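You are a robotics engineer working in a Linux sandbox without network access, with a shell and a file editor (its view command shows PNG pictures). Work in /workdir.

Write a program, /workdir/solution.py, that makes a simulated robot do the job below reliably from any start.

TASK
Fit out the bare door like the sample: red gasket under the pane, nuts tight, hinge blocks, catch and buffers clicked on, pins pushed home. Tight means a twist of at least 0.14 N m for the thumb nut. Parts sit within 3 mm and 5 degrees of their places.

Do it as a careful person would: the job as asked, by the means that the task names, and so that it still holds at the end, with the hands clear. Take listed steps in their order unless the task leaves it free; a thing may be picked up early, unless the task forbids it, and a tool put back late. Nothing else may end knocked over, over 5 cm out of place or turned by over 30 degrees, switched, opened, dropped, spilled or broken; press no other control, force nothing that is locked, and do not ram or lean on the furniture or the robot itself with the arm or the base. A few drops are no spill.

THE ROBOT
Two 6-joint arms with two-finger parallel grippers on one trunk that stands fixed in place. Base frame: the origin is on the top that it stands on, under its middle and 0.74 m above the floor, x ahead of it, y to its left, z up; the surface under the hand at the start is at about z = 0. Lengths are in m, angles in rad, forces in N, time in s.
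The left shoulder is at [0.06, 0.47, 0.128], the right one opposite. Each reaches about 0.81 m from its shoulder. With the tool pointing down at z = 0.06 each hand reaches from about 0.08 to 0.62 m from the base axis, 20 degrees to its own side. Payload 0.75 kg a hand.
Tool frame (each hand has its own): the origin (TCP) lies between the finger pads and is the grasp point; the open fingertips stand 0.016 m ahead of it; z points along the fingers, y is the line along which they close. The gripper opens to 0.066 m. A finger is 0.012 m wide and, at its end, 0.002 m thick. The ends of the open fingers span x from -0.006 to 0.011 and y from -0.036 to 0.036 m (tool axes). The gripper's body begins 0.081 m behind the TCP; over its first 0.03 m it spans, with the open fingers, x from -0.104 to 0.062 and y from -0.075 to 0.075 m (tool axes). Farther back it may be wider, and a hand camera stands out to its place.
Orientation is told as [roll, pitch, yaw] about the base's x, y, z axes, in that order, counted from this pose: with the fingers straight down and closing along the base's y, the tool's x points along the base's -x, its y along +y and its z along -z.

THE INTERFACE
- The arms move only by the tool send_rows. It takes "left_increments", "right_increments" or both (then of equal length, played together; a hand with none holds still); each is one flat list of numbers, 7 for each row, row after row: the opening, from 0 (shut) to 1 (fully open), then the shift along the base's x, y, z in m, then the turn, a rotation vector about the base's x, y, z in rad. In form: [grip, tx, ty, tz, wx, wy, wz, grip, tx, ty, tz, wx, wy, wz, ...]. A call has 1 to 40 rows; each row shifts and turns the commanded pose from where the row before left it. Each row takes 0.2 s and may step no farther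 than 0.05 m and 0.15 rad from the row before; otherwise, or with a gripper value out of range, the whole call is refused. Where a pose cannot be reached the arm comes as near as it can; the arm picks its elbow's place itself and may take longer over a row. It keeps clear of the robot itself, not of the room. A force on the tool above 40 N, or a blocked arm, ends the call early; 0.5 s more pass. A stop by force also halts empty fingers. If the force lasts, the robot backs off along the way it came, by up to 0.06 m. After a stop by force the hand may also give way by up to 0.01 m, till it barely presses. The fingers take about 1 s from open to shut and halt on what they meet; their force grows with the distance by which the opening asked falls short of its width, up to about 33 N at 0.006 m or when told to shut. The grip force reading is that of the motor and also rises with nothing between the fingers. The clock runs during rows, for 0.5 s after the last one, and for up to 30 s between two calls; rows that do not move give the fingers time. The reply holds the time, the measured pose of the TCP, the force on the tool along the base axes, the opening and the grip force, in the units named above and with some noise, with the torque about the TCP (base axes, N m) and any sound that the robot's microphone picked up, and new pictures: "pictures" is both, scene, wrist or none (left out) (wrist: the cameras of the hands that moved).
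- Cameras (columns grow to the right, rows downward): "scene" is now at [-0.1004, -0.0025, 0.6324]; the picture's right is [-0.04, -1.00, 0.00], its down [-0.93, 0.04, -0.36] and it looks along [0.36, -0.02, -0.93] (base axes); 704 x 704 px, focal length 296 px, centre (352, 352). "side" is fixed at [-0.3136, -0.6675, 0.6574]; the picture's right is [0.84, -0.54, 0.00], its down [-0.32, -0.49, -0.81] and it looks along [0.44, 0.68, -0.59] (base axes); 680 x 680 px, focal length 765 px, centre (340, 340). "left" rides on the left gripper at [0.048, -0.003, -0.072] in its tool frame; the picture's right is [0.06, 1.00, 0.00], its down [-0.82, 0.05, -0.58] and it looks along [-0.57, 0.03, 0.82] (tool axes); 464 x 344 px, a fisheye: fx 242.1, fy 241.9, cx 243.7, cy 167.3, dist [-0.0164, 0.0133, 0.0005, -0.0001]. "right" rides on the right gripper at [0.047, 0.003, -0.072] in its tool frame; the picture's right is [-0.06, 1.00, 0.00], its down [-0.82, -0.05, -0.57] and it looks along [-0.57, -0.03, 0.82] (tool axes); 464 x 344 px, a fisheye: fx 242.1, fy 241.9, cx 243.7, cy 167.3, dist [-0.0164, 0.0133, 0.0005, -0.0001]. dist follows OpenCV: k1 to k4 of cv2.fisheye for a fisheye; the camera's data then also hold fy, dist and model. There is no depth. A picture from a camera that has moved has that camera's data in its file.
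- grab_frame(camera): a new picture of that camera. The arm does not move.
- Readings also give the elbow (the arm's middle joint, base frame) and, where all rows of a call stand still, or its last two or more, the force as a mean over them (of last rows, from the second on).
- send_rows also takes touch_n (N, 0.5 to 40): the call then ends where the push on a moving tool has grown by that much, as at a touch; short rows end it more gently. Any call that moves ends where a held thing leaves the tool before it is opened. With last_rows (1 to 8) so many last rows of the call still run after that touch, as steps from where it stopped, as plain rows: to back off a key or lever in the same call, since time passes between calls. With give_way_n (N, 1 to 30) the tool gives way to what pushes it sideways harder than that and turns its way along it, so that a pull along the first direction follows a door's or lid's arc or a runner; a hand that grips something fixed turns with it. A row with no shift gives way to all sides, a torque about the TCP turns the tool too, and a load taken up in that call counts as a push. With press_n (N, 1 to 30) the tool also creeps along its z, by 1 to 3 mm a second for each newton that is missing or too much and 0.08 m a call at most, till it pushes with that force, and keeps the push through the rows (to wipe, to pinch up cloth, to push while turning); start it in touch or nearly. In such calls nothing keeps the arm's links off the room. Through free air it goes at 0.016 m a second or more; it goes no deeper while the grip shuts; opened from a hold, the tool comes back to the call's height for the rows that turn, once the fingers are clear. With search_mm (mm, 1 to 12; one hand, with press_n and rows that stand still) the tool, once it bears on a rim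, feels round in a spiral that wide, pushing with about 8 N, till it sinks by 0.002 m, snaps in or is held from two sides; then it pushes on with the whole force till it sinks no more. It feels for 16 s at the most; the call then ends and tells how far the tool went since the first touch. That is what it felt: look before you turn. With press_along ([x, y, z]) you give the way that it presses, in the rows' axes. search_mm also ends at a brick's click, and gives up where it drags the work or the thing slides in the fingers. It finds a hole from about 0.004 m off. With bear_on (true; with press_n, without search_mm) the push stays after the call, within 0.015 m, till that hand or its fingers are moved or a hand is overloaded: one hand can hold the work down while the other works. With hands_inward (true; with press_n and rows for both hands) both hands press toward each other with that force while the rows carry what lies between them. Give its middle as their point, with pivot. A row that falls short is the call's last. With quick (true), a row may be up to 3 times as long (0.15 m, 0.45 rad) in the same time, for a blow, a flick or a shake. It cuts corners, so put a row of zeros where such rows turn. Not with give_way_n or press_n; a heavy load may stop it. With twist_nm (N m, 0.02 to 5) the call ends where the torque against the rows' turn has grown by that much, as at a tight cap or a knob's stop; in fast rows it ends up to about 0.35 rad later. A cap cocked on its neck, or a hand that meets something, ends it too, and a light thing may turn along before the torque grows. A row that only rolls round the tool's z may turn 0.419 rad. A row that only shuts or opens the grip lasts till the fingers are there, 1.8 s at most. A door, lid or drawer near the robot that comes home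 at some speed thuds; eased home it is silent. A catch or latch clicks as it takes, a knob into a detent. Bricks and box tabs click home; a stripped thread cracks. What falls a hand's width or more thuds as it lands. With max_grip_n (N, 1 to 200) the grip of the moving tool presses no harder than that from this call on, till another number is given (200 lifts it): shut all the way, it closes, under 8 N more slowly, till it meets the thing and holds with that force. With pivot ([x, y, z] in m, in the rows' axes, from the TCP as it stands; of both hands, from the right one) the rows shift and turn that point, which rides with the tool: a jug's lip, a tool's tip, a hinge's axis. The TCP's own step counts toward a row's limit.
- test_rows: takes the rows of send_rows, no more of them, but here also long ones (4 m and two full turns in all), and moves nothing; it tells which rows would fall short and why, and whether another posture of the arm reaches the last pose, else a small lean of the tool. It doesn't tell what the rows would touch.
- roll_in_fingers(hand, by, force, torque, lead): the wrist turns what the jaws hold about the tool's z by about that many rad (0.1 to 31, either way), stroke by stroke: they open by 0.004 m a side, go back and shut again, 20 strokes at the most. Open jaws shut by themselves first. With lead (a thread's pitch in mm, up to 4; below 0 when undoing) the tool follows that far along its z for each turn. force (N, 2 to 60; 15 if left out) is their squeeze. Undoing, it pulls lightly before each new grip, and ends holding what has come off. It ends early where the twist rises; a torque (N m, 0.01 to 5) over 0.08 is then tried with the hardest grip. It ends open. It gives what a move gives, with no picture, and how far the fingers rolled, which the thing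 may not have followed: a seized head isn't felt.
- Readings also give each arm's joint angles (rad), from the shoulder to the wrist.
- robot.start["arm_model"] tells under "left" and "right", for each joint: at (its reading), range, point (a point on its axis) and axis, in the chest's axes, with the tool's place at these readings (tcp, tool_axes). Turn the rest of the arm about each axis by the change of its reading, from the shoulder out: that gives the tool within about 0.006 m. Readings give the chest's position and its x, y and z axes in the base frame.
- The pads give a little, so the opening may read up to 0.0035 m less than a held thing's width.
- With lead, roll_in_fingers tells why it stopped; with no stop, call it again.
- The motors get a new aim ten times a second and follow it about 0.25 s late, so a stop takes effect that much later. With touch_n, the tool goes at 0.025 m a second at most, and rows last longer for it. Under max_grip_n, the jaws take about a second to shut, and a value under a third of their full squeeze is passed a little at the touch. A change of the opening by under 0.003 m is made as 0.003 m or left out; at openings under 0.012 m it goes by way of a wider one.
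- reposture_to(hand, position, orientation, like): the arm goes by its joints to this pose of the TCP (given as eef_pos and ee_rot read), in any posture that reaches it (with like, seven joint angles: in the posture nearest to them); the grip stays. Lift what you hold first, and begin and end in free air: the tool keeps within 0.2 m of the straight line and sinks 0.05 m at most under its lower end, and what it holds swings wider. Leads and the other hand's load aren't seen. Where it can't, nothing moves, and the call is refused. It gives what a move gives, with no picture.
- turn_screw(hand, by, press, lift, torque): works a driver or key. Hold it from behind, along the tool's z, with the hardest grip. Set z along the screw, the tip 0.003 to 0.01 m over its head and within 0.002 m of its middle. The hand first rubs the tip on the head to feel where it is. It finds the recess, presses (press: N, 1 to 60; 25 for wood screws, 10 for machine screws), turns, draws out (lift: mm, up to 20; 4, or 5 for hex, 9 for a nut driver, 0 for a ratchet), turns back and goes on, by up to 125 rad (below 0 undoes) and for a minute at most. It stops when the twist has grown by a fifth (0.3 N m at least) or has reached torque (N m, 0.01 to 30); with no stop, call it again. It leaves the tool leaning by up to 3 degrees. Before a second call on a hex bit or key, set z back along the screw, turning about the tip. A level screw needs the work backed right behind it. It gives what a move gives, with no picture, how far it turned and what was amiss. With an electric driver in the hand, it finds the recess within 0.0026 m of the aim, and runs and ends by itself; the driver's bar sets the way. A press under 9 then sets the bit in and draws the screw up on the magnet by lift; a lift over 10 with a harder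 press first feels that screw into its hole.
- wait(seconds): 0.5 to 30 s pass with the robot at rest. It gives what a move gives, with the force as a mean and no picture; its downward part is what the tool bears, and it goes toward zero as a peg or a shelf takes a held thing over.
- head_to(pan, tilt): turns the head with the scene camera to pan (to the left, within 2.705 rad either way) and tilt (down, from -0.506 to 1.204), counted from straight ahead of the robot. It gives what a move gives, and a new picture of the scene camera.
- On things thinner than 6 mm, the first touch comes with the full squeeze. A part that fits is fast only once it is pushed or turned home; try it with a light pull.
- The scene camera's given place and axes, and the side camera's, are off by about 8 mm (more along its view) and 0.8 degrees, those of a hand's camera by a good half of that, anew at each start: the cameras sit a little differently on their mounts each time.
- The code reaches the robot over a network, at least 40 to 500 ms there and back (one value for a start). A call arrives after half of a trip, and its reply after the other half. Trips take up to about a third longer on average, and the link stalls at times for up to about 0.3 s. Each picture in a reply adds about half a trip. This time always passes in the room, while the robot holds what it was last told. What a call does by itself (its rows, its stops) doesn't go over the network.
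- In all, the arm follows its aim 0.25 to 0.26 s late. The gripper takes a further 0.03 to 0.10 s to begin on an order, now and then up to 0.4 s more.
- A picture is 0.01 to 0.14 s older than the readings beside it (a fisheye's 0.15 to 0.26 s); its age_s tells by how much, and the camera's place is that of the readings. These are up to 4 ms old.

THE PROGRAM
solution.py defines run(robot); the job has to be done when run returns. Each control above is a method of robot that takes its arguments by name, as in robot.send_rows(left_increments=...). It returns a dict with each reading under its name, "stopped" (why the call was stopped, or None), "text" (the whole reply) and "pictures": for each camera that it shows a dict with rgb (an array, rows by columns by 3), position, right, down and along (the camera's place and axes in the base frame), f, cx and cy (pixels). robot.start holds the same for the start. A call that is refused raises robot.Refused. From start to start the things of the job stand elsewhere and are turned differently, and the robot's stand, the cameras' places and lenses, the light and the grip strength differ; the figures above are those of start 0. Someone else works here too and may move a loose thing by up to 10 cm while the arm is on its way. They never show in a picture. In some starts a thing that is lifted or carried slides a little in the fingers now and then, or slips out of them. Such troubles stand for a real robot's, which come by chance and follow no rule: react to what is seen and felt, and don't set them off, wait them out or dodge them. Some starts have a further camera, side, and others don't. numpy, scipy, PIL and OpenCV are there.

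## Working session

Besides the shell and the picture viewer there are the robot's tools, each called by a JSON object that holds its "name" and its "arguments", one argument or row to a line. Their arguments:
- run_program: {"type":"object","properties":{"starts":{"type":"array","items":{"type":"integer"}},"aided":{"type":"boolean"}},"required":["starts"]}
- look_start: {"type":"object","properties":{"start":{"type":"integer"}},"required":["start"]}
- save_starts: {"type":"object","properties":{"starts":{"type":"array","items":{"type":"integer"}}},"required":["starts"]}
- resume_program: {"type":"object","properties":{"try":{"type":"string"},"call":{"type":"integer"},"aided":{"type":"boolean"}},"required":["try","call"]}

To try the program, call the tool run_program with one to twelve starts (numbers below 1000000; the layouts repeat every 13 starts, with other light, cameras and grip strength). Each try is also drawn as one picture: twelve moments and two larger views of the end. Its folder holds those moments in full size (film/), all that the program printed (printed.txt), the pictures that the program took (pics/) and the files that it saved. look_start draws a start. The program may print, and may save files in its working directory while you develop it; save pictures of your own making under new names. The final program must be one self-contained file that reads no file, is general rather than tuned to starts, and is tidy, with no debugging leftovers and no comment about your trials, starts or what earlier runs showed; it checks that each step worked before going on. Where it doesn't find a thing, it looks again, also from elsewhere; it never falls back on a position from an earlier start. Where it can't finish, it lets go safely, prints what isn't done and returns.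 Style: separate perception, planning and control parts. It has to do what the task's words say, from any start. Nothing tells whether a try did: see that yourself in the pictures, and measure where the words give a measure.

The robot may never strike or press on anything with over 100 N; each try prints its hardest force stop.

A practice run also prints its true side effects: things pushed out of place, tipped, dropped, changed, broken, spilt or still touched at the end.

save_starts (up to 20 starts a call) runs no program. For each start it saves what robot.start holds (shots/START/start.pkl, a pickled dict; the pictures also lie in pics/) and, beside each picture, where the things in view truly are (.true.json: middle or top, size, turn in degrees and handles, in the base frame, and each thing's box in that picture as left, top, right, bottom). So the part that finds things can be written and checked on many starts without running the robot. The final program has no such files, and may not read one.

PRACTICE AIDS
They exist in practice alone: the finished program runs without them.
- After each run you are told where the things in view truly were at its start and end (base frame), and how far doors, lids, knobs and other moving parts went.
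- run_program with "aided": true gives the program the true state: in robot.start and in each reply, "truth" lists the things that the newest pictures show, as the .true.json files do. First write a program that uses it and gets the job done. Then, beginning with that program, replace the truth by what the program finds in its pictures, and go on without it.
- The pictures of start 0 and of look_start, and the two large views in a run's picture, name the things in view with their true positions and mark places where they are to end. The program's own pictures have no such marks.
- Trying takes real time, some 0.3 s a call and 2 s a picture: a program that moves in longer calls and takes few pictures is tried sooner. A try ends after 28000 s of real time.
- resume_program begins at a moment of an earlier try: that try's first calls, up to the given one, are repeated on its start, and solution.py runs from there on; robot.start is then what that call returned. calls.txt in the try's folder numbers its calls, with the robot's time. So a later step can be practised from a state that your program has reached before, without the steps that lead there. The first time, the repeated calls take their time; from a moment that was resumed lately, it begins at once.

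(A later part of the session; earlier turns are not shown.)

View /workdir/view/a.png

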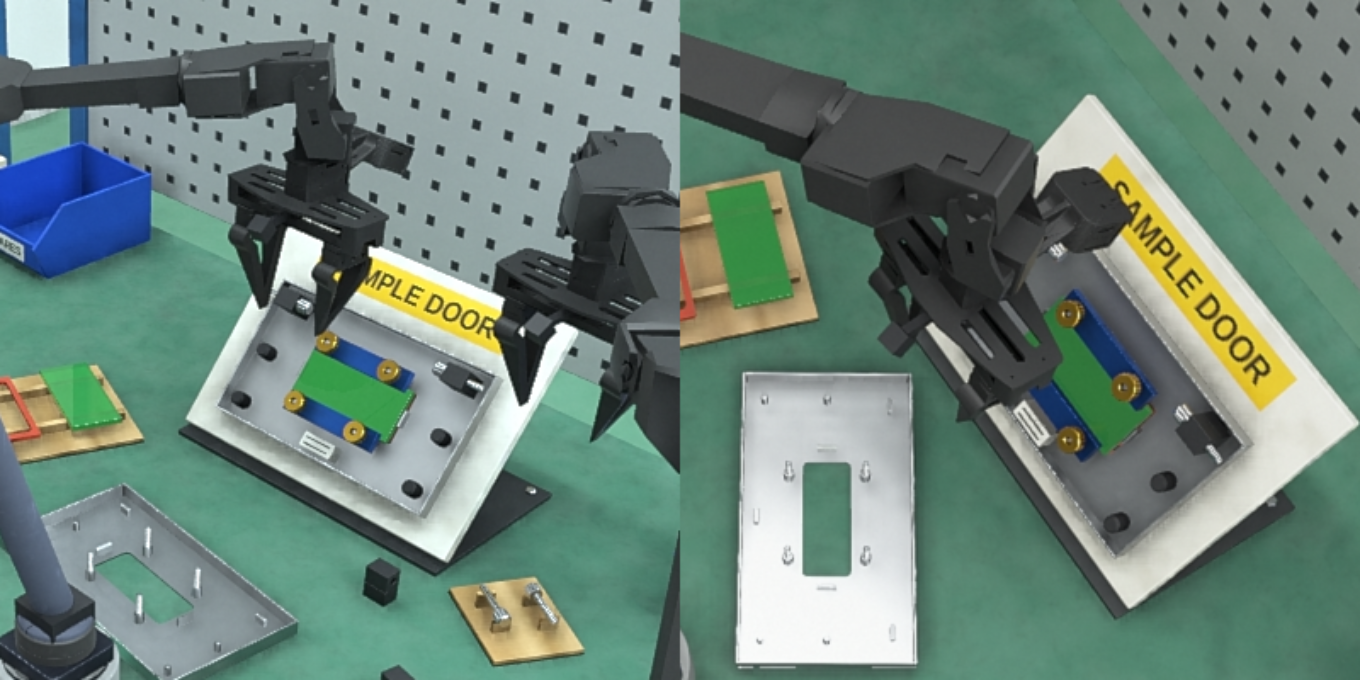

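```bash
mkdir -p /workdir/src /workdir/exp; cd /workdir; cat > src/10_base.py <<'EOF'
"""Fit out the bare housing door like the sample.

Perception  finds the door and the parts in pictures, and learns from the door's rim and from the
            fingers where each hand and its camera truly are.
Planning    chooses the hand, its turn and a free spot to pass a part over.
Control     moves the soft arms to true poses, and picks, places, screws and pushes.

Poses are 4 x 4 matrices. The door's frame has x along the door, y toward its hinges and z up from the bench.
"""
from dataclasses import dataclass

import cv2
import numpy as np
from scipy.spatial.transform import Rotation

cv2.setNumThreads(1)

SIDES = ("left", "right")
UP = np.array([0.0, 0.0, 1.0])


class Trouble(Exception):
    """A step did not work out."""


# ======================================================================================================
# Geometry
# ======================================================================================================

def turn_matrix(vector):
    return cv2.Rodrigues(np.asarray(vector, float))[0]


def turn_vector(matrix):
    return Rotation.from_matrix(matrix).as_rotvec()


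def frame(place=(0, 0, 0), turn=(0, 0, 0)):
    """A pose from a place and either a rotation vector or a rotation matrix."""
    pose = np.eye(4)
    pose[:3, :3] = turn if np.ndim(turn) == 2 else turn_matrix(turn)
    pose[:3, 3] = place
    return pose


def flat(x, y, z=0.0, yaw=0.0):
    return frame((x, y, z), (0, 0, yaw))


def inverse(pose):
    return frame(-pose[:3, :3].T @ pose[:3, 3], pose[:3, :3].T)


def apply(pose, points):
    return np.asarray(points) @ pose[:3, :3].T + pose[:3, 3]


def raised(pose, height):
    return frame((0, 0, height)) @ pose


def nudged(pose, twist):
    """The pose shifted and turned about its own origin, along the outer axes."""
    return frame(pose[:3, 3] + twist[:3], turn_matrix(twist[3:]) @ pose[:3, :3])


def gap(start, goal):
    """The twist that nudges start to goal."""
    return np.r_[goal[:3, 3] - start[:3, 3], turn_vector(goal[:3, :3] @ start[:3, :3].T)]


def yaw_of(pose):
    return np.arctan2(pose[1, 0], pose[0, 0])


def wrap(angle, period=2 * np.pi):
    return (angle + period / 2) % period - period / 2


def length(vector):
    return np.linalg.norm(vector, axis=-1)


def unit(vectors):
    return vectors / (length(vectors)[..., None] + 1e-12)


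def slopes(function, at, step=1e-6):
    """A function's value and its Jacobian."""
    value = function(at)
    return value, np.stack([(function(at + step * e) - value) / step for e in np.eye(len(at))], 1)


FINGERS_DOWN = frame(turn=np.diag([-1.0, 1.0, -1.0]))


def hand_pose(x, y, z, yaw):
    """Fingers straight down; the camera looks along the heading yaw."""
    return flat(x, y, z, yaw) @ FINGERS_DOWN


class Chain:
    """The joints of one arm, as its motors read them."""

    MOVING = [0, 1, 3, 4, 5, 6]

    def __init__(self, start, side):
        model, chest = start["arm_model"][side], np.array(start["chest position"])
        self.zero = np.array(model["at"])[self.MOVING]
        self.points = np.array(model["point"])[self.MOVING] + chest
        self.axes = unit(np.array(model["axis"])[self.MOVING])
        self.limits = np.array(model["range"])[self.MOVING]
        axes = Rotation.from_matrix(np.array(model["tool_axes"]).T).as_matrix()
        self.tool = frame(np.array(model["tcp"]) + chest, axes)
        self.shoulder = self.points[1]

    def walk(self, joints):
        """The tool's pose and its Jacobian."""
        turn, shift, points, axes = np.eye(3), np.zeros(3), [], []
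        for point, axis, angle in zip(self.points, self.axes, joints - self.zero):
            points.append(turn @ point + shift)
            axes.append(turn @ axis)
            turn = turn @ turn_matrix(axis * angle)
            shift = points[-1] - turn @ point
        pose = frame(shift, turn) @ self.tool
        return pose, np.vstack([np.cross(axes, pose[:3, 3] - np.array(points)).T, np.array(axes).T])

    def pose(self, joints):
        return self.walk(joints)[0]

    def solve(self, goal, joints):
        """The joints, near the given ones, that bring the tool to the goal or close to it."""
        joints = np.array(joints, float)
        for _ in range(40):
            pose, jacobian = self.walk(joints)
            error = gap(pose, goal)
            if np.abs(error).max() < 1e-6:
                break
            step = np.linalg.solve(jacobian.T @ jacobian + 1e-6 * np.eye(6), jacobian.T @ error)
            joints += step / max(1.0, np.abs(step).max() / 0.4)
            joints[2] = max(joints[2], 0.3)
        return joints


# ======================================================================================================
# What the things look like
# ======================================================================================================

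DOOR_HALF = np.array([0.125, 0.07])
WINDOW_HALF = np.array([0.05, 0.02])
FLOOR_Z, RIM_Z, STUD_Z = 0.002, 0.0145, 0.032
TIP = 0.016                 # the fingertips stand this far ahead of the TCP
FULL_OPENING = 0.066

# Straight edges of a finger's outline in the tool frame, y from its inner face: tip, back and ridge.
FINGER_EDGES = 1e-3 * np.array([[[6.0, -0.3, 19.6], [-3.0, 0.13, 13.3]],
                                [[-3.0, 0.33, 11.4], [-21.6, 5.52, -38.9]],
                                [[8.7, 2.97, 13.2], [15.9, 18.9, -23.2]]])
EOF
cat > src/20_view.py <<'EOF'


# ======================================================================================================
# Perception: pictures
# ======================================================================================================

class View:
    """A picture with its lens, the pose it was taken from, and its colours sorted by paint."""

    def __init__(self, picture):
        self.rgb = picture["rgb"].astype(np.float32)
        self.focal = np.array([picture["f"], picture.get("fy", picture["f"])])
        self.centre = np.array([picture["cx"], picture["cy"]])
        self.fisheye = np.array(picture["dist"]) if picture.get("model") == "fisheye" else None
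        axes = np.array([picture["right"], picture["down"], picture["along"]]).T
        self.pose = frame(picture["position"], Rotation.from_matrix(axes).as_matrix())
        self.clear = np.ones(self.rgb.shape[:2], np.float32)    # 0 where the robot's own fingers are
        self.paints = {}

    def project(self, points, pose=None):
        pose = self.pose if pose is None else pose
        local = (np.asarray(points) - pose[:3, 3]) @ pose[:3, :3]
        if self.fisheye is None:
            return local[..., :2] / np.maximum(local[..., 2:], 1e-3) * self.focal + self.centre
        radius = length(local[..., :2]) + 1e-12
        angle = np.arctan2(radius, local[..., 2])
        bent = angle * np.polyval(np.r_[self.fisheye[::-1], 1], np.minimum(angle, 1.5) ** 2)
        return local[..., :2] * (bent / radius)[..., None] * self.focal + self.centre

    def shows(self, pixels, margin=3):
        size = np.array(self.rgb.shape[1::-1])
        return np.all((pixels > margin) & (pixels < size - 1 - margin), axis=-1)

    @staticmethod
    def sample(image, pixels):
        grid = np.clip(pixels, -9, 9999).reshape(len(pixels), -1, 2).astype(np.float32)
        values = cv2.remap(image, grid[..., 0], grid[..., 1], cv2.INTER_LINEAR)
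        return values.reshape(pixels.shape[:-1] + image.shape[2:])

    def paint(self, name):
        """Where the picture shows this paint, from 0 to 1."""
        if not self.paints:
            self.paints = sort_paints(self.rgb)
        return self.paints[name]

    def level(self, name):
        """An image that falls where one steps off a thing of this paint."""
        red, green, blue = np.moveaxis(self.rgb, -1, 0)
        return {"steel": red, "white": red, "black": -green, "brass": red - blue, "blue": blue - green,
                "red": red - green, "green": green - np.maximum(red, blue)}[name]

    def trace(self, pixels, normals, reach, paint, beyond=None):
        """Follow each outward normal to where the paint ends. Gives these pixels and which were found."""
        steps = np.arange(-reach - 5, reach + 5.01, 0.5)
        across = normals[:, ::-1] * [1, -1]
        line = pixels[:, None] + steps[None, :, None] * normals[:, None]

        def profile(image):
            return sum(self.sample(image, line + k * across[:, None]) for k in (-1, 0, 1)) / 3

        def window(values, first, last):
            return np.mean([values[:, spots + k] for k in range(first, last + 1)], 0)

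        spots = np.arange(10, len(steps) - 10)
        inner = profile(self.paint(paint))
        outer = profile(self.paint(beyond)) if beyond else 1 - inner
        level = profile(np.ascontiguousarray(self.level(paint)))
        fall = window(level, -2, -1) - window(level, 1, 2)
        fitting = np.minimum(1, 2.5 * window(inner, -6, -1)) * window(outer, 4, 8)
        merit = np.where(fitting > 0.7, np.clip(fall, 0, None) ** 0.5, 0) / (1 + (steps[spots] / reach) ** 2)
        rows, best = np.arange(len(pixels)), merit.argmax(1)
        near = spots[best][:, None] + np.arange(-5, 5)
        drop = np.maximum(level[rows[:, None], near] - level[rows[:, None], near + 1], 0)
        drop = np.maximum(drop - 0.4 * drop.max(1, keepdims=True), 0) + 1e-9
        found = pixels + ((drop * (steps[near] + 0.25)).sum(1) / drop.sum(1))[:, None] * normals
        return found, (merit.max(1) > 0) & (fall[rows, best] > 8) & self.shows(found)

    def normals(self, points, along, outward, pose=None):
        """Pixels of points on edges, and the edges' outward normals in the picture."""
        pixels = self.project(points, pose)
        normals = unit((self.project(points + 1e-4 * along, pose) - pixels)[:, ::-1] * [1, -1])
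        side = np.sum(normals * (self.project(points + 1e-4 * outward, pose) - pixels), 1)
        return pixels, normals * np.where(side < 0, -1, 1)[:, None]


def sort_paints(rgb):
    """Masks of the paints on the bench, judged against the green of its mat."""
    red, green, blue = np.moveaxis(cv2.GaussianBlur(rgb, (0, 0), 0.7), -1, 0)
    greenness = (green - red) / (green + red + 8)
    blueness = (blue - green) / (blue + green + 8)
    matlike = (greenness > 0.1) & (greenness < 0.42) & (blueness > -0.22) & (blueness < -0.02) & (green > 55)
    enough = matlike.sum() > 300
    mat_green = np.median(green[matlike]) if enough else 125.0
    mat_greenness = np.median(greenness[matlike]) if enough else 0.25
    mat_blueness = np.median(blueness[matlike]) if enough else -0.12
    greenish = greenness > 0.55 * mat_greenness
    blue_paint = (blueness > 0.1) & (greenness > 0.1) & (blue > 0.45 * mat_green)
    green_paint = greenish & (blueness < mat_blueness - 0.11) & (green > 0.4 * mat_green)
    black = (green < 0.42 * mat_green) | (~greenish & (green < 0.9 * mat_green))
    warm = (greenness < 0.08) & (red - blue > 0.16 * red + 8)
    grey = ~greenish & ~warm & ~blue_paint
    masks = {"mat": greenish & ~blue_paint & ~green_paint & (green > 0.36 * mat_green),
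             "steel": grey & (green > 0.55 * mat_green),
             "white": ~greenish & ~blue_paint & (green > 0.6 * mat_green) & (red - blue < 0.25 * red + 8),
             "black": black & ~warm & ~blue_paint & ~green_paint,
             "brass": warm & (greenness > -0.28),
             "red": greenness < -0.3,
             "blue": blue_paint,
             "green": green_paint}
    return {name: mask.astype(np.float32) for name, mask in masks.items()}


def bench_grid(centre, half, cell):
    """Points of a level grid: rows run along x, columns along y."""
    x, y = (c + np.arange(-round(h / cell), round(h / cell) + 1) * cell for c, h in zip(centre, half))
    return np.stack(np.meshgrid(x, y, [0.0], indexing="ij"), -1)[:, :, 0]


def door_edges(window):
    """Points on the door's rim, and on its window: places, directions, outward normals, side numbers."""
    rows = []
    outlines = [(DOOR_HALF, RIM_Z, 1, 0.002)] + [(WINDOW_HALF, FLOOR_Z, -1, 0.005)] * window
    for half, height, facing, corner in outlines:
        for axis in (0, 1):
            for sign in (1, -1):
                along, outward = np.eye(3)[1 - axis], np.eye(3)[axis] * sign
                number = rows[-1][-1] + 1 if rows else 0
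                for s in np.arange(corner - half[1 - axis], half[1 - axis] - corner + 1e-9, 0.002):
                    place = outward * half[axis] + along * s + UP * height
                    rows.append(np.r_[place, along, outward * facing, number])
    rows = np.array(rows)
    return rows[:, :3], rows[:, 3:6], rows[:, 6:9], rows[:, 9].astype(int)


def search_door(view, centre, reach, yaws):
    """The door's likeliest pose within reach of centre, and how much of its rim was seen (0 to 1)."""
    cell = 0.002
    grid = bench_grid(centre, np.array(reach) + 0.16, cell)
    pixels = view.project(grid + UP * RIM_Z)
    steel, mat = (view.sample(view.paint(name), pixels) for name in ("steel", "mat"))
    points, _, outward, _ = door_edges(window=False)
    best = (-1.0, None)
    for yaw in yaws:
        score = -0.5
        for image, offset in ((steel - mat, -0.005), (mat - steel, 0.005)):
            template = np.zeros((161, 161), np.float32)
            cells = np.round(apply(flat(0, 0, 0, yaw), points + offset * outward) / cell).astype(int) + 80
            np.add.at(template, (cells[:, 0], cells[:, 1]), 0.5 / len(points))
            score = score + 0.25 + cv2.matchTemplate(image, template, cv2.TM_CCORR)
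        row, column = np.unravel_index(score.argmax(), score.shape)
        if score.max() > best[0]:
            best = (score.max(), flat(*grid[row + 80, column + 80, :2], 0, yaw))
    return best[1], best[0]


def finger_edges(width):
    """Points on the outline of both fingers in the tool frame, as door_edges gives them."""
    rows = []
    for sign in (-1, 1):
        for (a, b), count, outward in zip(FINGER_EDGES, (6, 24, 20), ((0, -1, 0), (0, -1, 0), (1, 0, 0))):
            mirror, number = np.array([1, sign, 1]), rows[-1][-1] + 1 if rows else 0
            for s in np.linspace(0, 1, count):
                place = (a + s * (b - a) + [0, width / 2, 0]) * mirror
                rows.append(np.r_[place, unit(b - a) * mirror, outward * mirror, number])
    rows = np.array(rows)
    return rows[:, :3], rows[:, 3:6], rows[:, 6:9], rows[:, 9].astype(int)


def finger_cover(view, mount, width):
    """1 where a hand's camera sees past the fingers, 0 on them and on the hand behind them."""
    clear = np.ones(view.rgb.shape[:2], np.uint8)
    tip, back, ridge = FINGER_EDGES
    knuckle = np.array([[0.030, 0.008, -0.026], [0.036, 0.030, -0.030], [0.036, 0.2, -0.03], [-0.02, 0.2, -0.08]])
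    corners = np.vstack([back[::-1], [[-0.0013, 0, TIP], [0.0082, 0, TIP]], ridge, knuckle,
                         [[-0.04, 0, -0.08], [-0.04, -width / 2, -0.062], [-0.025, 0.006, -0.048]]])
    outline = np.vstack([np.linspace(a, b, 8) for a, b in zip(corners, np.roll(corners, -1, 0))])
    for sign in (-1, 1):
        pixels = view.project((outline + [0, width / 2, 0]) * [1, sign, 1], mount)
        cv2.fillPoly(clear, [np.round(pixels).astype(np.int32)], 0)
    return cv2.erode(clear, np.ones((3, 3), np.uint8)).astype(np.float32)


def robust_fit(misfit, groups, mean, covariance, start, blur):
    """Most likely values for edge misfits (pixels) and a Gaussian prior; also their covariance.

    Each group of points shares an unknown bias, and points far off count for little."""
    count, biases = len(mean), groups.max() + 1
    member = np.eye(biases)[groups]
    prior = np.diag(np.r_[np.zeros(count), np.full(biases, 0.3 ** -2)])
    prior[:count, :count] = np.linalg.inv(covariance)
    values, centre = np.r_[start, np.zeros(biases)], np.r_[mean, np.zeros(biases)]
    for scale in (2 * blur, blur, blur):
        errors, jacobian = misfit(values[:count])
        errors, jacobian = errors + member @ values[count:], np.hstack([jacobian, member])
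        weights = 1 / (scale ** 2 + errors ** 2)
        information = jacobian.T @ (jacobian * weights[:, None]) + prior
        values = values - np.linalg.solve(information, jacobian.T @ (weights * errors) + prior @ (values - centre))
    return values[:count], np.linalg.inv(information)[:count, :count], misfit(values[:count])[0]
EOF
cat > src/30_calib.py <<'EOF'


# ======================================================================================================
# Perception: where the hands, their cameras and the door truly are
# ======================================================================================================

class Calibration:
    """A Kalman filter over each arm's joint errors, its camera's mount, and the door's pose."""

    OFFSETS, SAG, MOUNT, DRIFT = slice(0, 6), 6, slice(7, 13), slice(13, 19)
    ARM_SPREAD = np.r_[0.02, 0.015, 0.015, 0.04, 0.04, 0.04, 0.01, [0.005] * 3, [0.007] * 3,
                       [0.0006] * 3, [0.003] * 3]
    DOOR = np.arange(38, 41)

    def __init__(self, start):
        self.chains = {side: Chain(start, side) for side in SIDES}
        self.slots = {side: np.arange(19) + 19 * i for i, side in enumerate(SIDES)}
        self.mounts = {side: inverse(read_pose(start, side)) @ View(start["pictures"][side]).pose for side in SIDES}
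        self.state = np.zeros(41)
        self.covariance = np.diag(np.r_[self.ARM_SPREAD, self.ARM_SPREAD, 1, 1, 1] ** 2)
        self.window_open = True

    @property
    def door(self):
        return flat(*self.state[38:40], 0, self.state[40])

    def set_door(self, pose, spread):
        self.state[self.DOOR] = pose[0, 3], pose[1, 3], yaw_of(pose)
        self.covariance[self.DOOR] = self.covariance[:, self.DOOR] = 0
        self.doubt_door(spread)

    def doubt_door(self, spread):
        self.covariance[self.DOOR, self.DOOR] += (spread * np.array([1, 1, 8])) ** 2

    def travelled(self, side, joint_change):
        """The small posture-bound part of the error is forgotten as the arm moves on."""
        keep = np.exp(-length(joint_change * [1, 1, 1, 1, 1, 0.3]) / 0.6 - 0.01)
        drift = self.slots[side][self.DRIFT]
        self.state[drift] *= keep
        self.covariance[drift] *= keep
        self.covariance[:, drift] *= keep
        self.covariance[drift, drift] += (1 - keep ** 2) * self.ARM_SPREAD[self.DRIFT] ** 2

    def joint_errors(self, own, joints):
        stretch = np.sin(joints[1] + 0.2) + np.sin(joints[1] + joints[2]) - 1.5
        return own[self.OFFSETS] + own[self.SAG] * stretch * np.eye(6)[1]

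    def tool(self, side, joints, own=None):
        own = self.state[self.slots[side]] if own is None else own
        return nudged(self.chains[side].pose(joints + self.joint_errors(own, joints)), own[self.DRIFT])

    def mount(self, side, own=None):
        own = self.state[self.slots[side]] if own is None else own
        return nudged(self.mounts[side], own[self.MOUNT])

    def camera(self, side, joints):
        return self.tool(side, joints) @ self.mount(side)

    def joints_for(self, side, goal, near):
        """The joint readings at which the tool truly stands at the goal."""
        own = self.state[self.slots[side]]
        true = self.chains[side].solve(nudged(goal, -own[self.DRIFT]), near + self.joint_errors(own, near))
        return true - self.joint_errors(own, true - self.joint_errors(own, near))

    def learn(self, view, slots, camera_of, edges, paint, beyond, reaches, least):
        """Fit the given slots of the state so that the edges fall where the picture shows them."""
        points, along, outward, groups = edges
        mean, spread = self.state[slots], self.covariance[np.ix_(slots, slots)]
        values = mean
        for reach in reaches:
            pixels, normals = view.normals(points, along, outward, camera_of(values))
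            found, seen = view.trace(pixels, normals, reach, paint, beyond)
            if seen.sum() < least:
                return False

            def misfit(at):
                camera = camera_of(at)
                errors, by_twist = slopes(lambda twist: np.sum(
                    (view.project(points[seen], nudged(camera, twist)) - found[seen]) * normals[seen], 1), np.zeros(6))
                return errors, by_twist @ slopes(lambda x: gap(camera, camera_of(x)), at)[1]

            values, narrowed, errors = robust_fit(misfit, groups[seen], mean, spread, values, max(0.5, reach / 6))
        close = np.abs(errors) < 1.2
        self.surprise = (values - mean) @ np.linalg.solve(spread, values - mean)
        self.support = np.bincount(groups[seen][close], minlength=groups.max() + 1)
        if close.sum() < max(least, 0.7 * len(close)) or self.surprise > 60:
            return False
        gain = self.covariance[:, slots] @ np.linalg.inv(spread)
        self.state = self.state + gain @ (values - mean)
        self.covariance = self.covariance - gain @ (spread - narrowed) @ gain.T
        self.covariance = (self.covariance + self.covariance.T) / 2
        return True

    def learn_fingers(self, view, side, width):
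        def mount_of(values):
            return nudged(self.mounts[side], values)

        return self.learn(view, self.slots[side][self.MOUNT], mount_of, finger_edges(width), "black", None,
                          (30, 20, 10, 5, 3), 60)

    def learn_door(self, view, side, joints, reaches=(8, 4, 3)):
        def camera_of(values):
            camera = self.tool(side, joints, values[:19]) @ self.mount(side, values[:19])
            return inverse(flat(*values[19:21], 0, values[21])) @ camera

        learnt = self.learn(view, np.r_[self.slots[side], self.DOOR], camera_of, door_edges(self.window_open),
                            "steel", "mat", reaches, 30)
        view.pose = self.camera(side, joints)
        return learnt


def read_pose(reply, side):
    turn = Rotation.from_euler("xyz", reply[side + "_ee_rot"]).as_matrix()
    return frame(reply[side + "_eef_pos"], turn) @ FINGERS_DOWN
EOF
cat > tools/build.py <<'EOF'
import sys,glob
src=''.join(open(f).read() for f in sorted(glob.glob('/workdir/src/*.py')))
open('/workdir/tools/core.py','w').write(src)
if len(sys.argv)>1: src+='\n\n'+open('/workdir/tools/devtail.py').read()+''.join('\n\n'+open(f).read() for f in sys.argv[1:])
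open('/workdir/solution.py','w').write(src); compile(src,'solution.py','exec')
EOF
touch tools/devtail.py; python3 tools/build.py
cat > /tmp/t1.py <<'EOF'
import sys,pickle,time; sys.path.insert(0,'/workdir/tools')
from core import *
np.set_printoptions(precision=1,suppress=True,linewidth=200,floatmode='fixed',sign=' ')
ims=[]
for s in map(int,sys.argv[1:]):
    L=pickle.load(open(f'runs/004_start{s}/log.pkl','rb')); st=L[0]['r']; C=Calibration(st)
    v=View(st['pictures']['scene']); t0=time.time()
    D,sc=search_door(v,(0.2,0),(0.2,0.25),np.radians(np.arange(-180,0,3))); print(s,D[:2,3]*1e3,np.degrees(yaw_of(D)),sc,time.time()-t0,st['truth'][0]['centre'],st['truth'][0]['yaw'])
    C.set_door(D,0.008); last={}
    for i,e in enumerate(L):
        r=e['r']; h=e.get('h')
        if h not in SIDES or h not in r.get('pictures',{}): continue
        q=C.chains[h].solve(read_pose(r,h),np.array(r[h+'_joint angles'])[Chain.MOVING]); v=View(r['pictures'][h]); t0=time.time()
        first=h not in last
        if first:
            ok=C.learn_fingers(v,h,r[h+'_grip_width']); print('fing',ok,C.support,C.mount(h)[:3,3]*1e3,C.state[C.slots[h]][10:13]*1e3)
            v.pose=C.camera(h,q); D,sc=search_door(v,C.door[:2,3],(0.05,0.05),yaw_of(C.door)+np.radians(np.arange(-12,13,2))); print('  search',gap(C.door,D)*1e3,sc)
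            C.set_door(D,0.01)
        else: C.travelled(h,q-last[h])
        last[h]=q; b=inverse(C.door)@C.tool(h,q)
        ok=C.learn_door(v,h,q,(16,8,4,3) if i<8 or 31<i<36 else (8,4,3))
        if s==0 or not ok: print(i,h,ok,'%.0f'%C.surprise,C.support,gap(b,inverse(C.door)@C.tool(h,q))*1e3,C.state[38:]*1e3,'%.2f'%(time.time()-t0))
        if i in (22,24,26):
            im=v.rgb.copy(); cl=finger_cover(v,C.mount(h),r[h+'_grip_width']); im[...,0]+=60*(1-cl); ims.append(im[...,::-1])
cv2.imwrite('view/a.png',np.hstack(ims[:3]))
EOF
python3 /tmp/t1.py 0
```

```text
0 [190.0 -28.0] -96.00000000000001 0.78130805 0.19295191764831543 [0.207, -0.029, 0.016] -96.0
fing True [  3  20  20   3  19  19] [ 38.7   4.3 -64.6] [ 0.5  0.5 -0.1]
  search [ 20.0   4.0   0.0   0.0   0.0   0.0] 0.5796923
4 right True 1 [ 58  52  98   0  16  16  46  46] [ -1.1   3.9   1.6 -21.9  -4.6   7.4] [  204.7   -26.3 -1689.8] 0.21
5 right True 3 [ 54  49  67   0  16  16  46  46] [-0.8 -0.2  0.3  1.6 -2.2  2.9] [  205.0   -27.4 -1678.7] 0.13
6 right True 1 [ 50  27  74   9  16  14  45  46] [-0.7  0.1  0.0 -1.2 -2.1 -0.3] [  205.0   -28.3 -1661.4] 0.13
7 right True 2 [ 37   0  57   0  16  16  46  16] [-0.4  0.9 -0.0  0.4  3.2 -0.2] [  205.1   -26.9 -1675.4] 0.13
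8 right True 3 [ 39   0  29   0  13   0  35   7] [-0.4  0.4 -0.8  0.9 -0.5  2.6] [  205.2   -26.6 -1679.5] 0.09
9 right True 1 [ 57   0  53   0  10   0   3  31] [ 0.2 -0.1 -0.1 -0.6  0.6  0.5] [  205.1   -26.6 -1680.7] 0.09
10 right True 2 [ 69   0  71  61   0   0   1  18] [ 0.0 -0.0  0.4 -1.9 -1.9 -1.4] [  205.1   -26.6 -1680.7] 0.09
11 right True 5 [  40   15  108   71   16    7   46   32] [-0.3  0.5 -0.0 -1.8 -3.9 -4.7] [  204.8   -27.2 -1679.6] 0.09
12 right True 4 [  30   43  105   51   16   16   46   46] [-0.0 -0.3  0.1  2.4 -3.2  1.7] [  205.0   -27.5 -1680.2] 0.09
13 right True 1 [  0  69  83  71  16  16  46  46] [ 0.1 -0.3  0.3  1.4 -1.5  0.3] [  205.1   -27.6 -1681.0] 0.09
14 right True 0 [  6  69  98  91  16  16  46  46] [-0.1 -0.2 -0.1  0.2  0.3  0.6] [  205.1   -27.5 -1680.7] 0.09
15 right True 3 [  68   69  108   61   16   16   45   46] [-0.1  0.5 -0.1 -1.2 -2.6  0.6] [  205.3   -27.2 -1682.1] 0.09
16 right True 0 [  26   47   57  113   16   16   46   46] [-0.1  0.0  0.1 -0.2  0.4  0.1] [  205.3   -27.2 -1682.0] 0.09
17 right True 1 [ 38  50  39  73  16  16  46  46] [ 0.2  0.1 -0.3  0.9 -0.2 -0.4] [  205.3   -27.2 -1682.3] 0.09
18 right True 1 [  16   64  114   39   16   16   46   46] [-0.1 -0.3 -0.0  1.3 -0.4  0.7] [  205.3   -27.3 -1682.3] 0.09
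19 right True 1 [ 58   0  94  30  16  11  46  30] [ 0.1  0.2 -0.0 -1.7  1.8  1.3] [  205.3   -27.2 -1682.3] 0.09
20 right True 0 [ 57   0  62  39  16   0  25  17] [ 0.0  0.1 -0.1 -0.9  0.2 -0.3] [  205.2   -27.2 -1682.3] 0.08
21 right True 2 [ 50   0  30  35   0   0   0   0] [-0.4 -0.2 -0.3  0.6 -1.4  1.3] [  205.2   -27.2 -1682.5] 0.08
22 right True 1 [ 42   0  79   0  16  16  32  46] [ 0.1 -0.2 -0.0 -0.8  1.9  0.7] [  205.3   -27.1 -1682.7] 0.09
23 right True 2 [ 46   0  63   0  16  16  27  46] [-0.0  0.1  0.1  0.1  1.2  0.0] [  205.3   -27.1 -1682.6] 0.09
24 right True 0 [ 47   0  38   0  16  16  27  46] [-0.0  0.0  0.0  0.3  0.2 -0.2] [  205.3   -27.1 -1682.6] 0.08
25 right True 2 [ 49   0  28   1  13  16  28  46] [ 0.1  0.2  0.1 -0.1  0.1 -0.5] [  205.3   -27.1 -1682.5] 0.09
26 right True 0 [ 50   0  20   0  14  16  26  46] [ 0.1  0.0  0.0 -0.1  0.2 -0.1] [  205.2   -27.1 -1682.4] 0.08
27 right True 2 [ 53   6   5   2  15  16  24  46] [ 0.0  0.0 -0.1 -0.8 -1.0 -0.2] [  205.2   -27.1 -1682.4] 0.08
28 right True 1 [ 44   0  77   0  16  16  33  46] [-0.1 -0.0 -0.0  0.2  0.4 -0.1] [  205.2   -27.1 -1682.5] 0.08
fing True [  3  22  20   3  21  20] [ 42.7  -8.4 -65.2] [ 2.2 -1.0  9.8]
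  search [  8.0   2.0   0.0   0.0   0.0 -69.8] 0.6283319
32 left True 2 [  56   63  109    3   16   16   46   46] [ -4.0   4.4   3.1 -22.5 -23.7  -8.2] [  208.4   -29.4 -1738.6] 0.18
33 left True 2 [ 54  56  70   8  16  16  46  46] [ 0.1 -0.1 -0.2 -0.4 -3.9 -1.2] [  208.4   -30.6 -1730.5] 0.11
34 left True 3 [ 50  30  77  27  14  16  44  46] [-1.0 -0.4  0.2 -1.4 -1.3 -1.4] [  208.0   -31.0 -1709.6] 0.12
35 left True 2 [ 15  42  68   0  16  16  46  46] [ 0.9  1.1 -0.2  1.4  1.2 -0.6] [  208.2   -32.0 -1688.3] 0.11
36 left True 1 [  0  44  53   0  13  15  46  14] [-0.2  0.1 -0.1 -0.2 -1.4 -1.9] [  208.2   -32.1 -1687.7] 0.09
37 left True 0 [  0  61  43   0  16  11  28  46] [-0.1  0.0  0.1  0.7 -0.6 -0.8] [  208.2   -32.0 -1686.7] 0.08
38 left True 1 [  0  65  50  79  15   0   0  34] [-0.3  0.0  0.0 -0.3 -0.7 -0.3] [  208.1   -31.7 -1684.7] 0.08
39 left True 1 [   8   44  104  115    2   16   46   28] [ 0.1  0.1 -0.1 -0.6  0.5  2.0] [  208.1   -31.6 -1685.0] 0.09
40 left True 1 [  36   35  110   53   16   16   46   46] [-0.0 -0.1 -0.1 -1.8  2.1  1.2] [  208.0   -31.3 -1685.1] 0.09
41 left True 3 [ 69   0  89  60  16  16  46  46] [ 0.1  0.3  0.2 -4.3  2.6  1.5] [  207.7   -30.8 -1685.4] 0.09
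42 left True 2 [ 69  15  99  76  16  16  46  46] [ 0.0  0.4 -0.7 -1.3 -0.1  1.0] [  207.6   -30.9 -1684.9] 0.09
43 left True 3 [  69   69  114   45   16   16   46   46] [-0.2  0.1  0.3 -0.6  0.7 -2.5] [  207.6   -31.0 -1685.0] 0.09
44 left True 5 [  53   17   54  118   16   16   46   46] [-0.8 -0.2  0.3 -2.6  3.6 -0.3] [  207.5   -31.1 -1684.4] 0.09
45 left True 6 [ 26  41  25  75  16  16  46  46] [ 0.7  0.5  0.1 -0.1 -3.1 -1.1] [  207.5   -31.1 -1685.5] 0.09
46 left True 1 [  54   25  113   45   16   16   46   46] [-0.0 -0.1 -0.0 -0.4  0.2  2.8] [  207.5   -31.1 -1685.5] 0.09
47 left True 1 [  26   57  104   42   14   16   46   40] [-0.0 -0.3  0.1  2.8 -1.3 -0.0] [  207.6   -31.2 -1685.4] 0.09
48 left True 0 [  0  66  58  39   0  16  30  24] [ 0.1  0.0  0.0 -0.4 -0.5 -1.5] [  207.6   -31.2 -1685.4] 0.09
49 left True 1 [  0  45  26  42   0   3   0   0] [ 0.3  0.0 -0.1  0.1  0.9 -1.3] [  207.6   -31.3 -1685.1] 0.08
50 left True 2 [ 48  36  78  25  16  16  33  46] [-0.2 -0.3 -0.1 -1.6 -0.3  3.9] [  207.6   -31.4 -1684.9] 0.09
51 left True 4 [ 51  39  64  25  16  16  31  46] [ 0.1  0.1  0.1  0.7 -0.7 -1.3] [  207.6   -31.3 -1685.0] 0.08
52 left True 1 [ 54  42  39  25  16  14  32  46] [ 0.2 -0.1 -0.0  0.1  0.1 -0.2] [  207.6   -31.3 -1684.8] 0.08
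53 left True 1 [ 53  44  28  25  16  10  33  46] [ 0.0  0.1 -0.1  0.2  0.1 -0.6] [  207.6   -31.3 -1684.9] 0.09
54 left True 1 [ 56  46  21  25  16  12  30  46] [-0.0  0.1  0.0  0.2  0.2  0.4] [  207.6   -31.3 -1684.9] 0.08
55 left True 1 [ 59  51  18  25  16  14  27  46] [ 0.0 -0.0 -0.1 -0.3  0.2 -0.5] [  207.6   -31.3 -1684.9] 0.08
56 left True 1 [ 47  38  78  25  16  16  33  46] [-0.0  0.0  0.0  0.3 -0.3 -0.5] [  207.6   -31.3 -1684.9] 0.08[ WARN:0@5.230] global loadsave.cpp:1063 imwrite_ Unsupported depth image for selected encoder is fallbacked to CV_8U.
```

View /workdir/view/a.png

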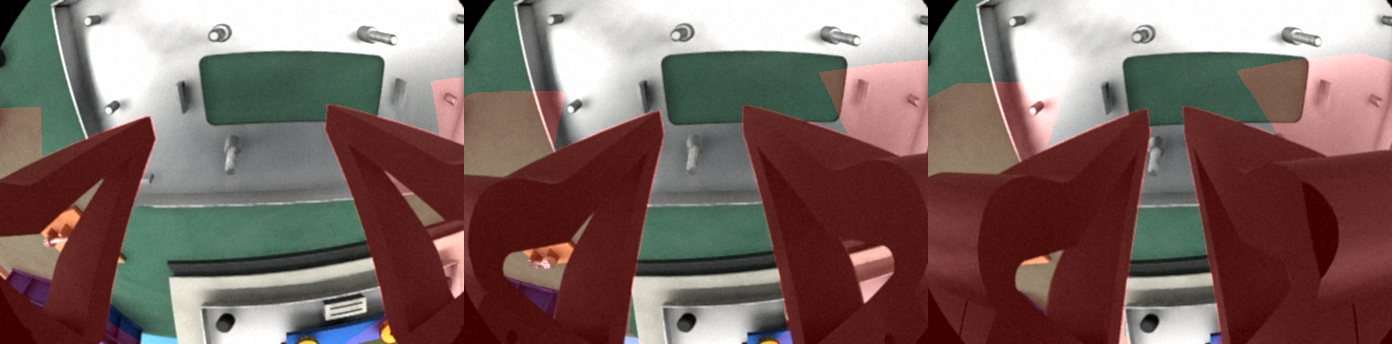

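```bash
cd /workdir; ls; ls src tools exp runs 2>/dev/null; cat tools/build.py; cat src/10_base.py
```

```text
exp
pics
runs
shots
solution.py
src
start0
tools
view
exp:

runs:
002_start0
003_start0
003_start1
003_start2
004_start0
004_start15
004_start18
004_start25
004_start7
004_start9

src:
10_base.py
20_view.py
30_calib.py

tools:
__pycache__
build.py
core.py
devtail.py
kin.py
mont.py
probe.py
vis.py
import sys,glob
src=''.join(open(f).read() for f in sorted(glob.glob('/workdir/src/*.py')))
open('/workdir/tools/core.py','w').write(src)
if len(sys.argv)>1: src+='\n\n'+open('/workdir/tools/devtail.py').read()+''.join('\n\n'+open(f).read() for f in sys.argv[1:])
open('/workdir/solution.py','w').write(src); compile(src,'solution.py','exec')
"""Fit out the bare housing door like the sample.

Perception  finds the door and the parts in pictures, and learns from the door's rim and from the
            fingers where each hand and its camera truly are.
Planning    chooses the hand, its turn and a free spot to pass a part over.
Control     moves the soft arms to true poses, and picks, places, screws and pushes.

Poses are 4 x 4 matrices. The door's frame has x along the door, y toward its hinges and z up from the bench.
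"""
from dataclasses import dataclass

import cv2
import numpy as np
from scipy.spatial.transform import Rotation

cv2.setNumThreads(1)

SIDES = ("left", "right")
UP = np.array([0.0, 0.0, 1.0])


class Trouble(Exception):
    """A step did not work out."""


# ======================================================================================================
# Geometry
# ======================================================================================================

def turn_matrix(vector):
    return cv2.Rodrigues(np.asarray(vector, float))[0]


def turn_vector(matrix):
    return Rotation.from_matrix(matrix).as_rotvec()


def frame(place=(0, 0, 0), turn=(0, 0, 0)):
    """A pose from a place and either a rotation vector or a rotation matrix."""
    pose = np.eye(4)
    pose[:3, :3] = turn if np.ndim(turn) == 2 else turn_matrix(turn)
    pose[:3, 3] = place
    return pose


def flat(x, y, z=0.0, yaw=0.0):
    return frame((x, y, z), (0, 0, yaw))


def inverse(pose):
    return frame(-pose[:3, :3].T @ pose[:3, 3], pose[:3, :3].T)


def apply(pose, points):
    return np.asarray(points) @ pose[:3, :3].T + pose[:3, 3]


def raised(pose, height):
    return frame((0, 0, height)) @ pose


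def nudged(pose, twist):
    """The pose shifted and turned about its own origin, along the outer axes."""
    return frame(pose[:3, 3] + twist[:3], turn_matrix(twist[3:]) @ pose[:3, :3])


def gap(start, goal):
    """The twist that nudges start to goal."""
    return np.r_[goal[:3, 3] - start[:3, 3], turn_vector(goal[:3, :3] @ start[:3, :3].T)]


def yaw_of(pose):
    return np.arctan2(pose[1, 0], pose[0, 0])


def wrap(angle, period=2 * np.pi):
    return (angle + period / 2) % period - period / 2


def length(vector):
    return np.linalg.norm(vector, axis=-1)


def unit(vectors):
    return vectors / (length(vectors)[..., None] + 1e-12)


def slopes(function, at, step=1e-6):
    """A function's value and its Jacobian."""
    value = function(at)
    return value, np.stack([(function(at + step * e) - value) / step for e in np.eye(len(at))], 1)


FINGERS_DOWN = frame(turn=np.diag([-1.0, 1.0, -1.0]))


def hand_pose(x, y, z, yaw):
    """Fingers straight down; the camera looks along the heading yaw."""
    return flat(x, y, z, yaw) @ FINGERS_DOWN


class Chain:
    """The joints of one arm, as its motors read them."""

    MOVING = [0, 1, 3, 4, 5, 6]

    def __init__(self, start, side):
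        model, chest = start["arm_model"][side], np.array(start["chest position"])
        self.zero = np.array(model["at"])[self.MOVING]
        self.points = np.array(model["point"])[self.MOVING] + chest
        self.axes = unit(np.array(model["axis"])[self.MOVING])
        self.limits = np.array(model["range"])[self.MOVING]
        axes = Rotation.from_matrix(np.array(model["tool_axes"]).T).as_matrix()
        self.tool = frame(np.array(model["tcp"]) + chest, axes)
        self.shoulder = self.points[1]

    def walk(self, joints):
        """The tool's pose and its Jacobian."""
        turn, shift, points, axes = np.eye(3), np.zeros(3), [], []
        for point, axis, angle in zip(self.points, self.axes, joints - self.zero):
            points.append(turn @ point + shift)
            axes.append(turn @ axis)
            turn = turn @ turn_matrix(axis * angle)
            shift = points[-1] - turn @ point
        pose = frame(shift, turn) @ self.tool
        return pose, np.vstack([np.cross(axes, pose[:3, 3] - np.array(points)).T, np.array(axes).T])

    def pose(self, joints):
        return self.walk(joints)[0]

    def solve(self, goal, joints):
        """The joints, near the given ones, that bring the tool to the goal or close to it."""
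        joints = np.array(joints, float)
        for _ in range(40):
            pose, jacobian = self.walk(joints)
            error = gap(pose, goal)
            if np.abs(error).max() < 1e-6:
                break
            step = np.linalg.solve(jacobian.T @ jacobian + 1e-6 * np.eye(6), jacobian.T @ error)
            joints += step / max(1.0, np.abs(step).max() / 0.4)
            joints[2] = max(joints[2], 0.3)
        return joints


# ======================================================================================================
# What the things look like
# ======================================================================================================

DOOR_HALF = np.array([0.125, 0.07])
WINDOW_HALF = np.array([0.05, 0.02])
FLOOR_Z, RIM_Z, STUD_Z = 0.002, 0.0145, 0.032
TIP = 0.016                 # the fingertips stand this far ahead of the TCP
FULL_OPENING = 0.066

# Straight edges of a finger's outline in the tool frame, y from its inner face: tip, back and ridge.
FINGER_EDGES = 1e-3 * np.array([[[6.0, -0.3, 19.6], [-3.0, 0.13, 13.3]],
                                [[-3.0, 0.33, 11.4], [-21.6, 5.52, -38.9]],
                                [[8.7, 2.97, 13.2], [15.9, 18.9, -23.2]]])
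```

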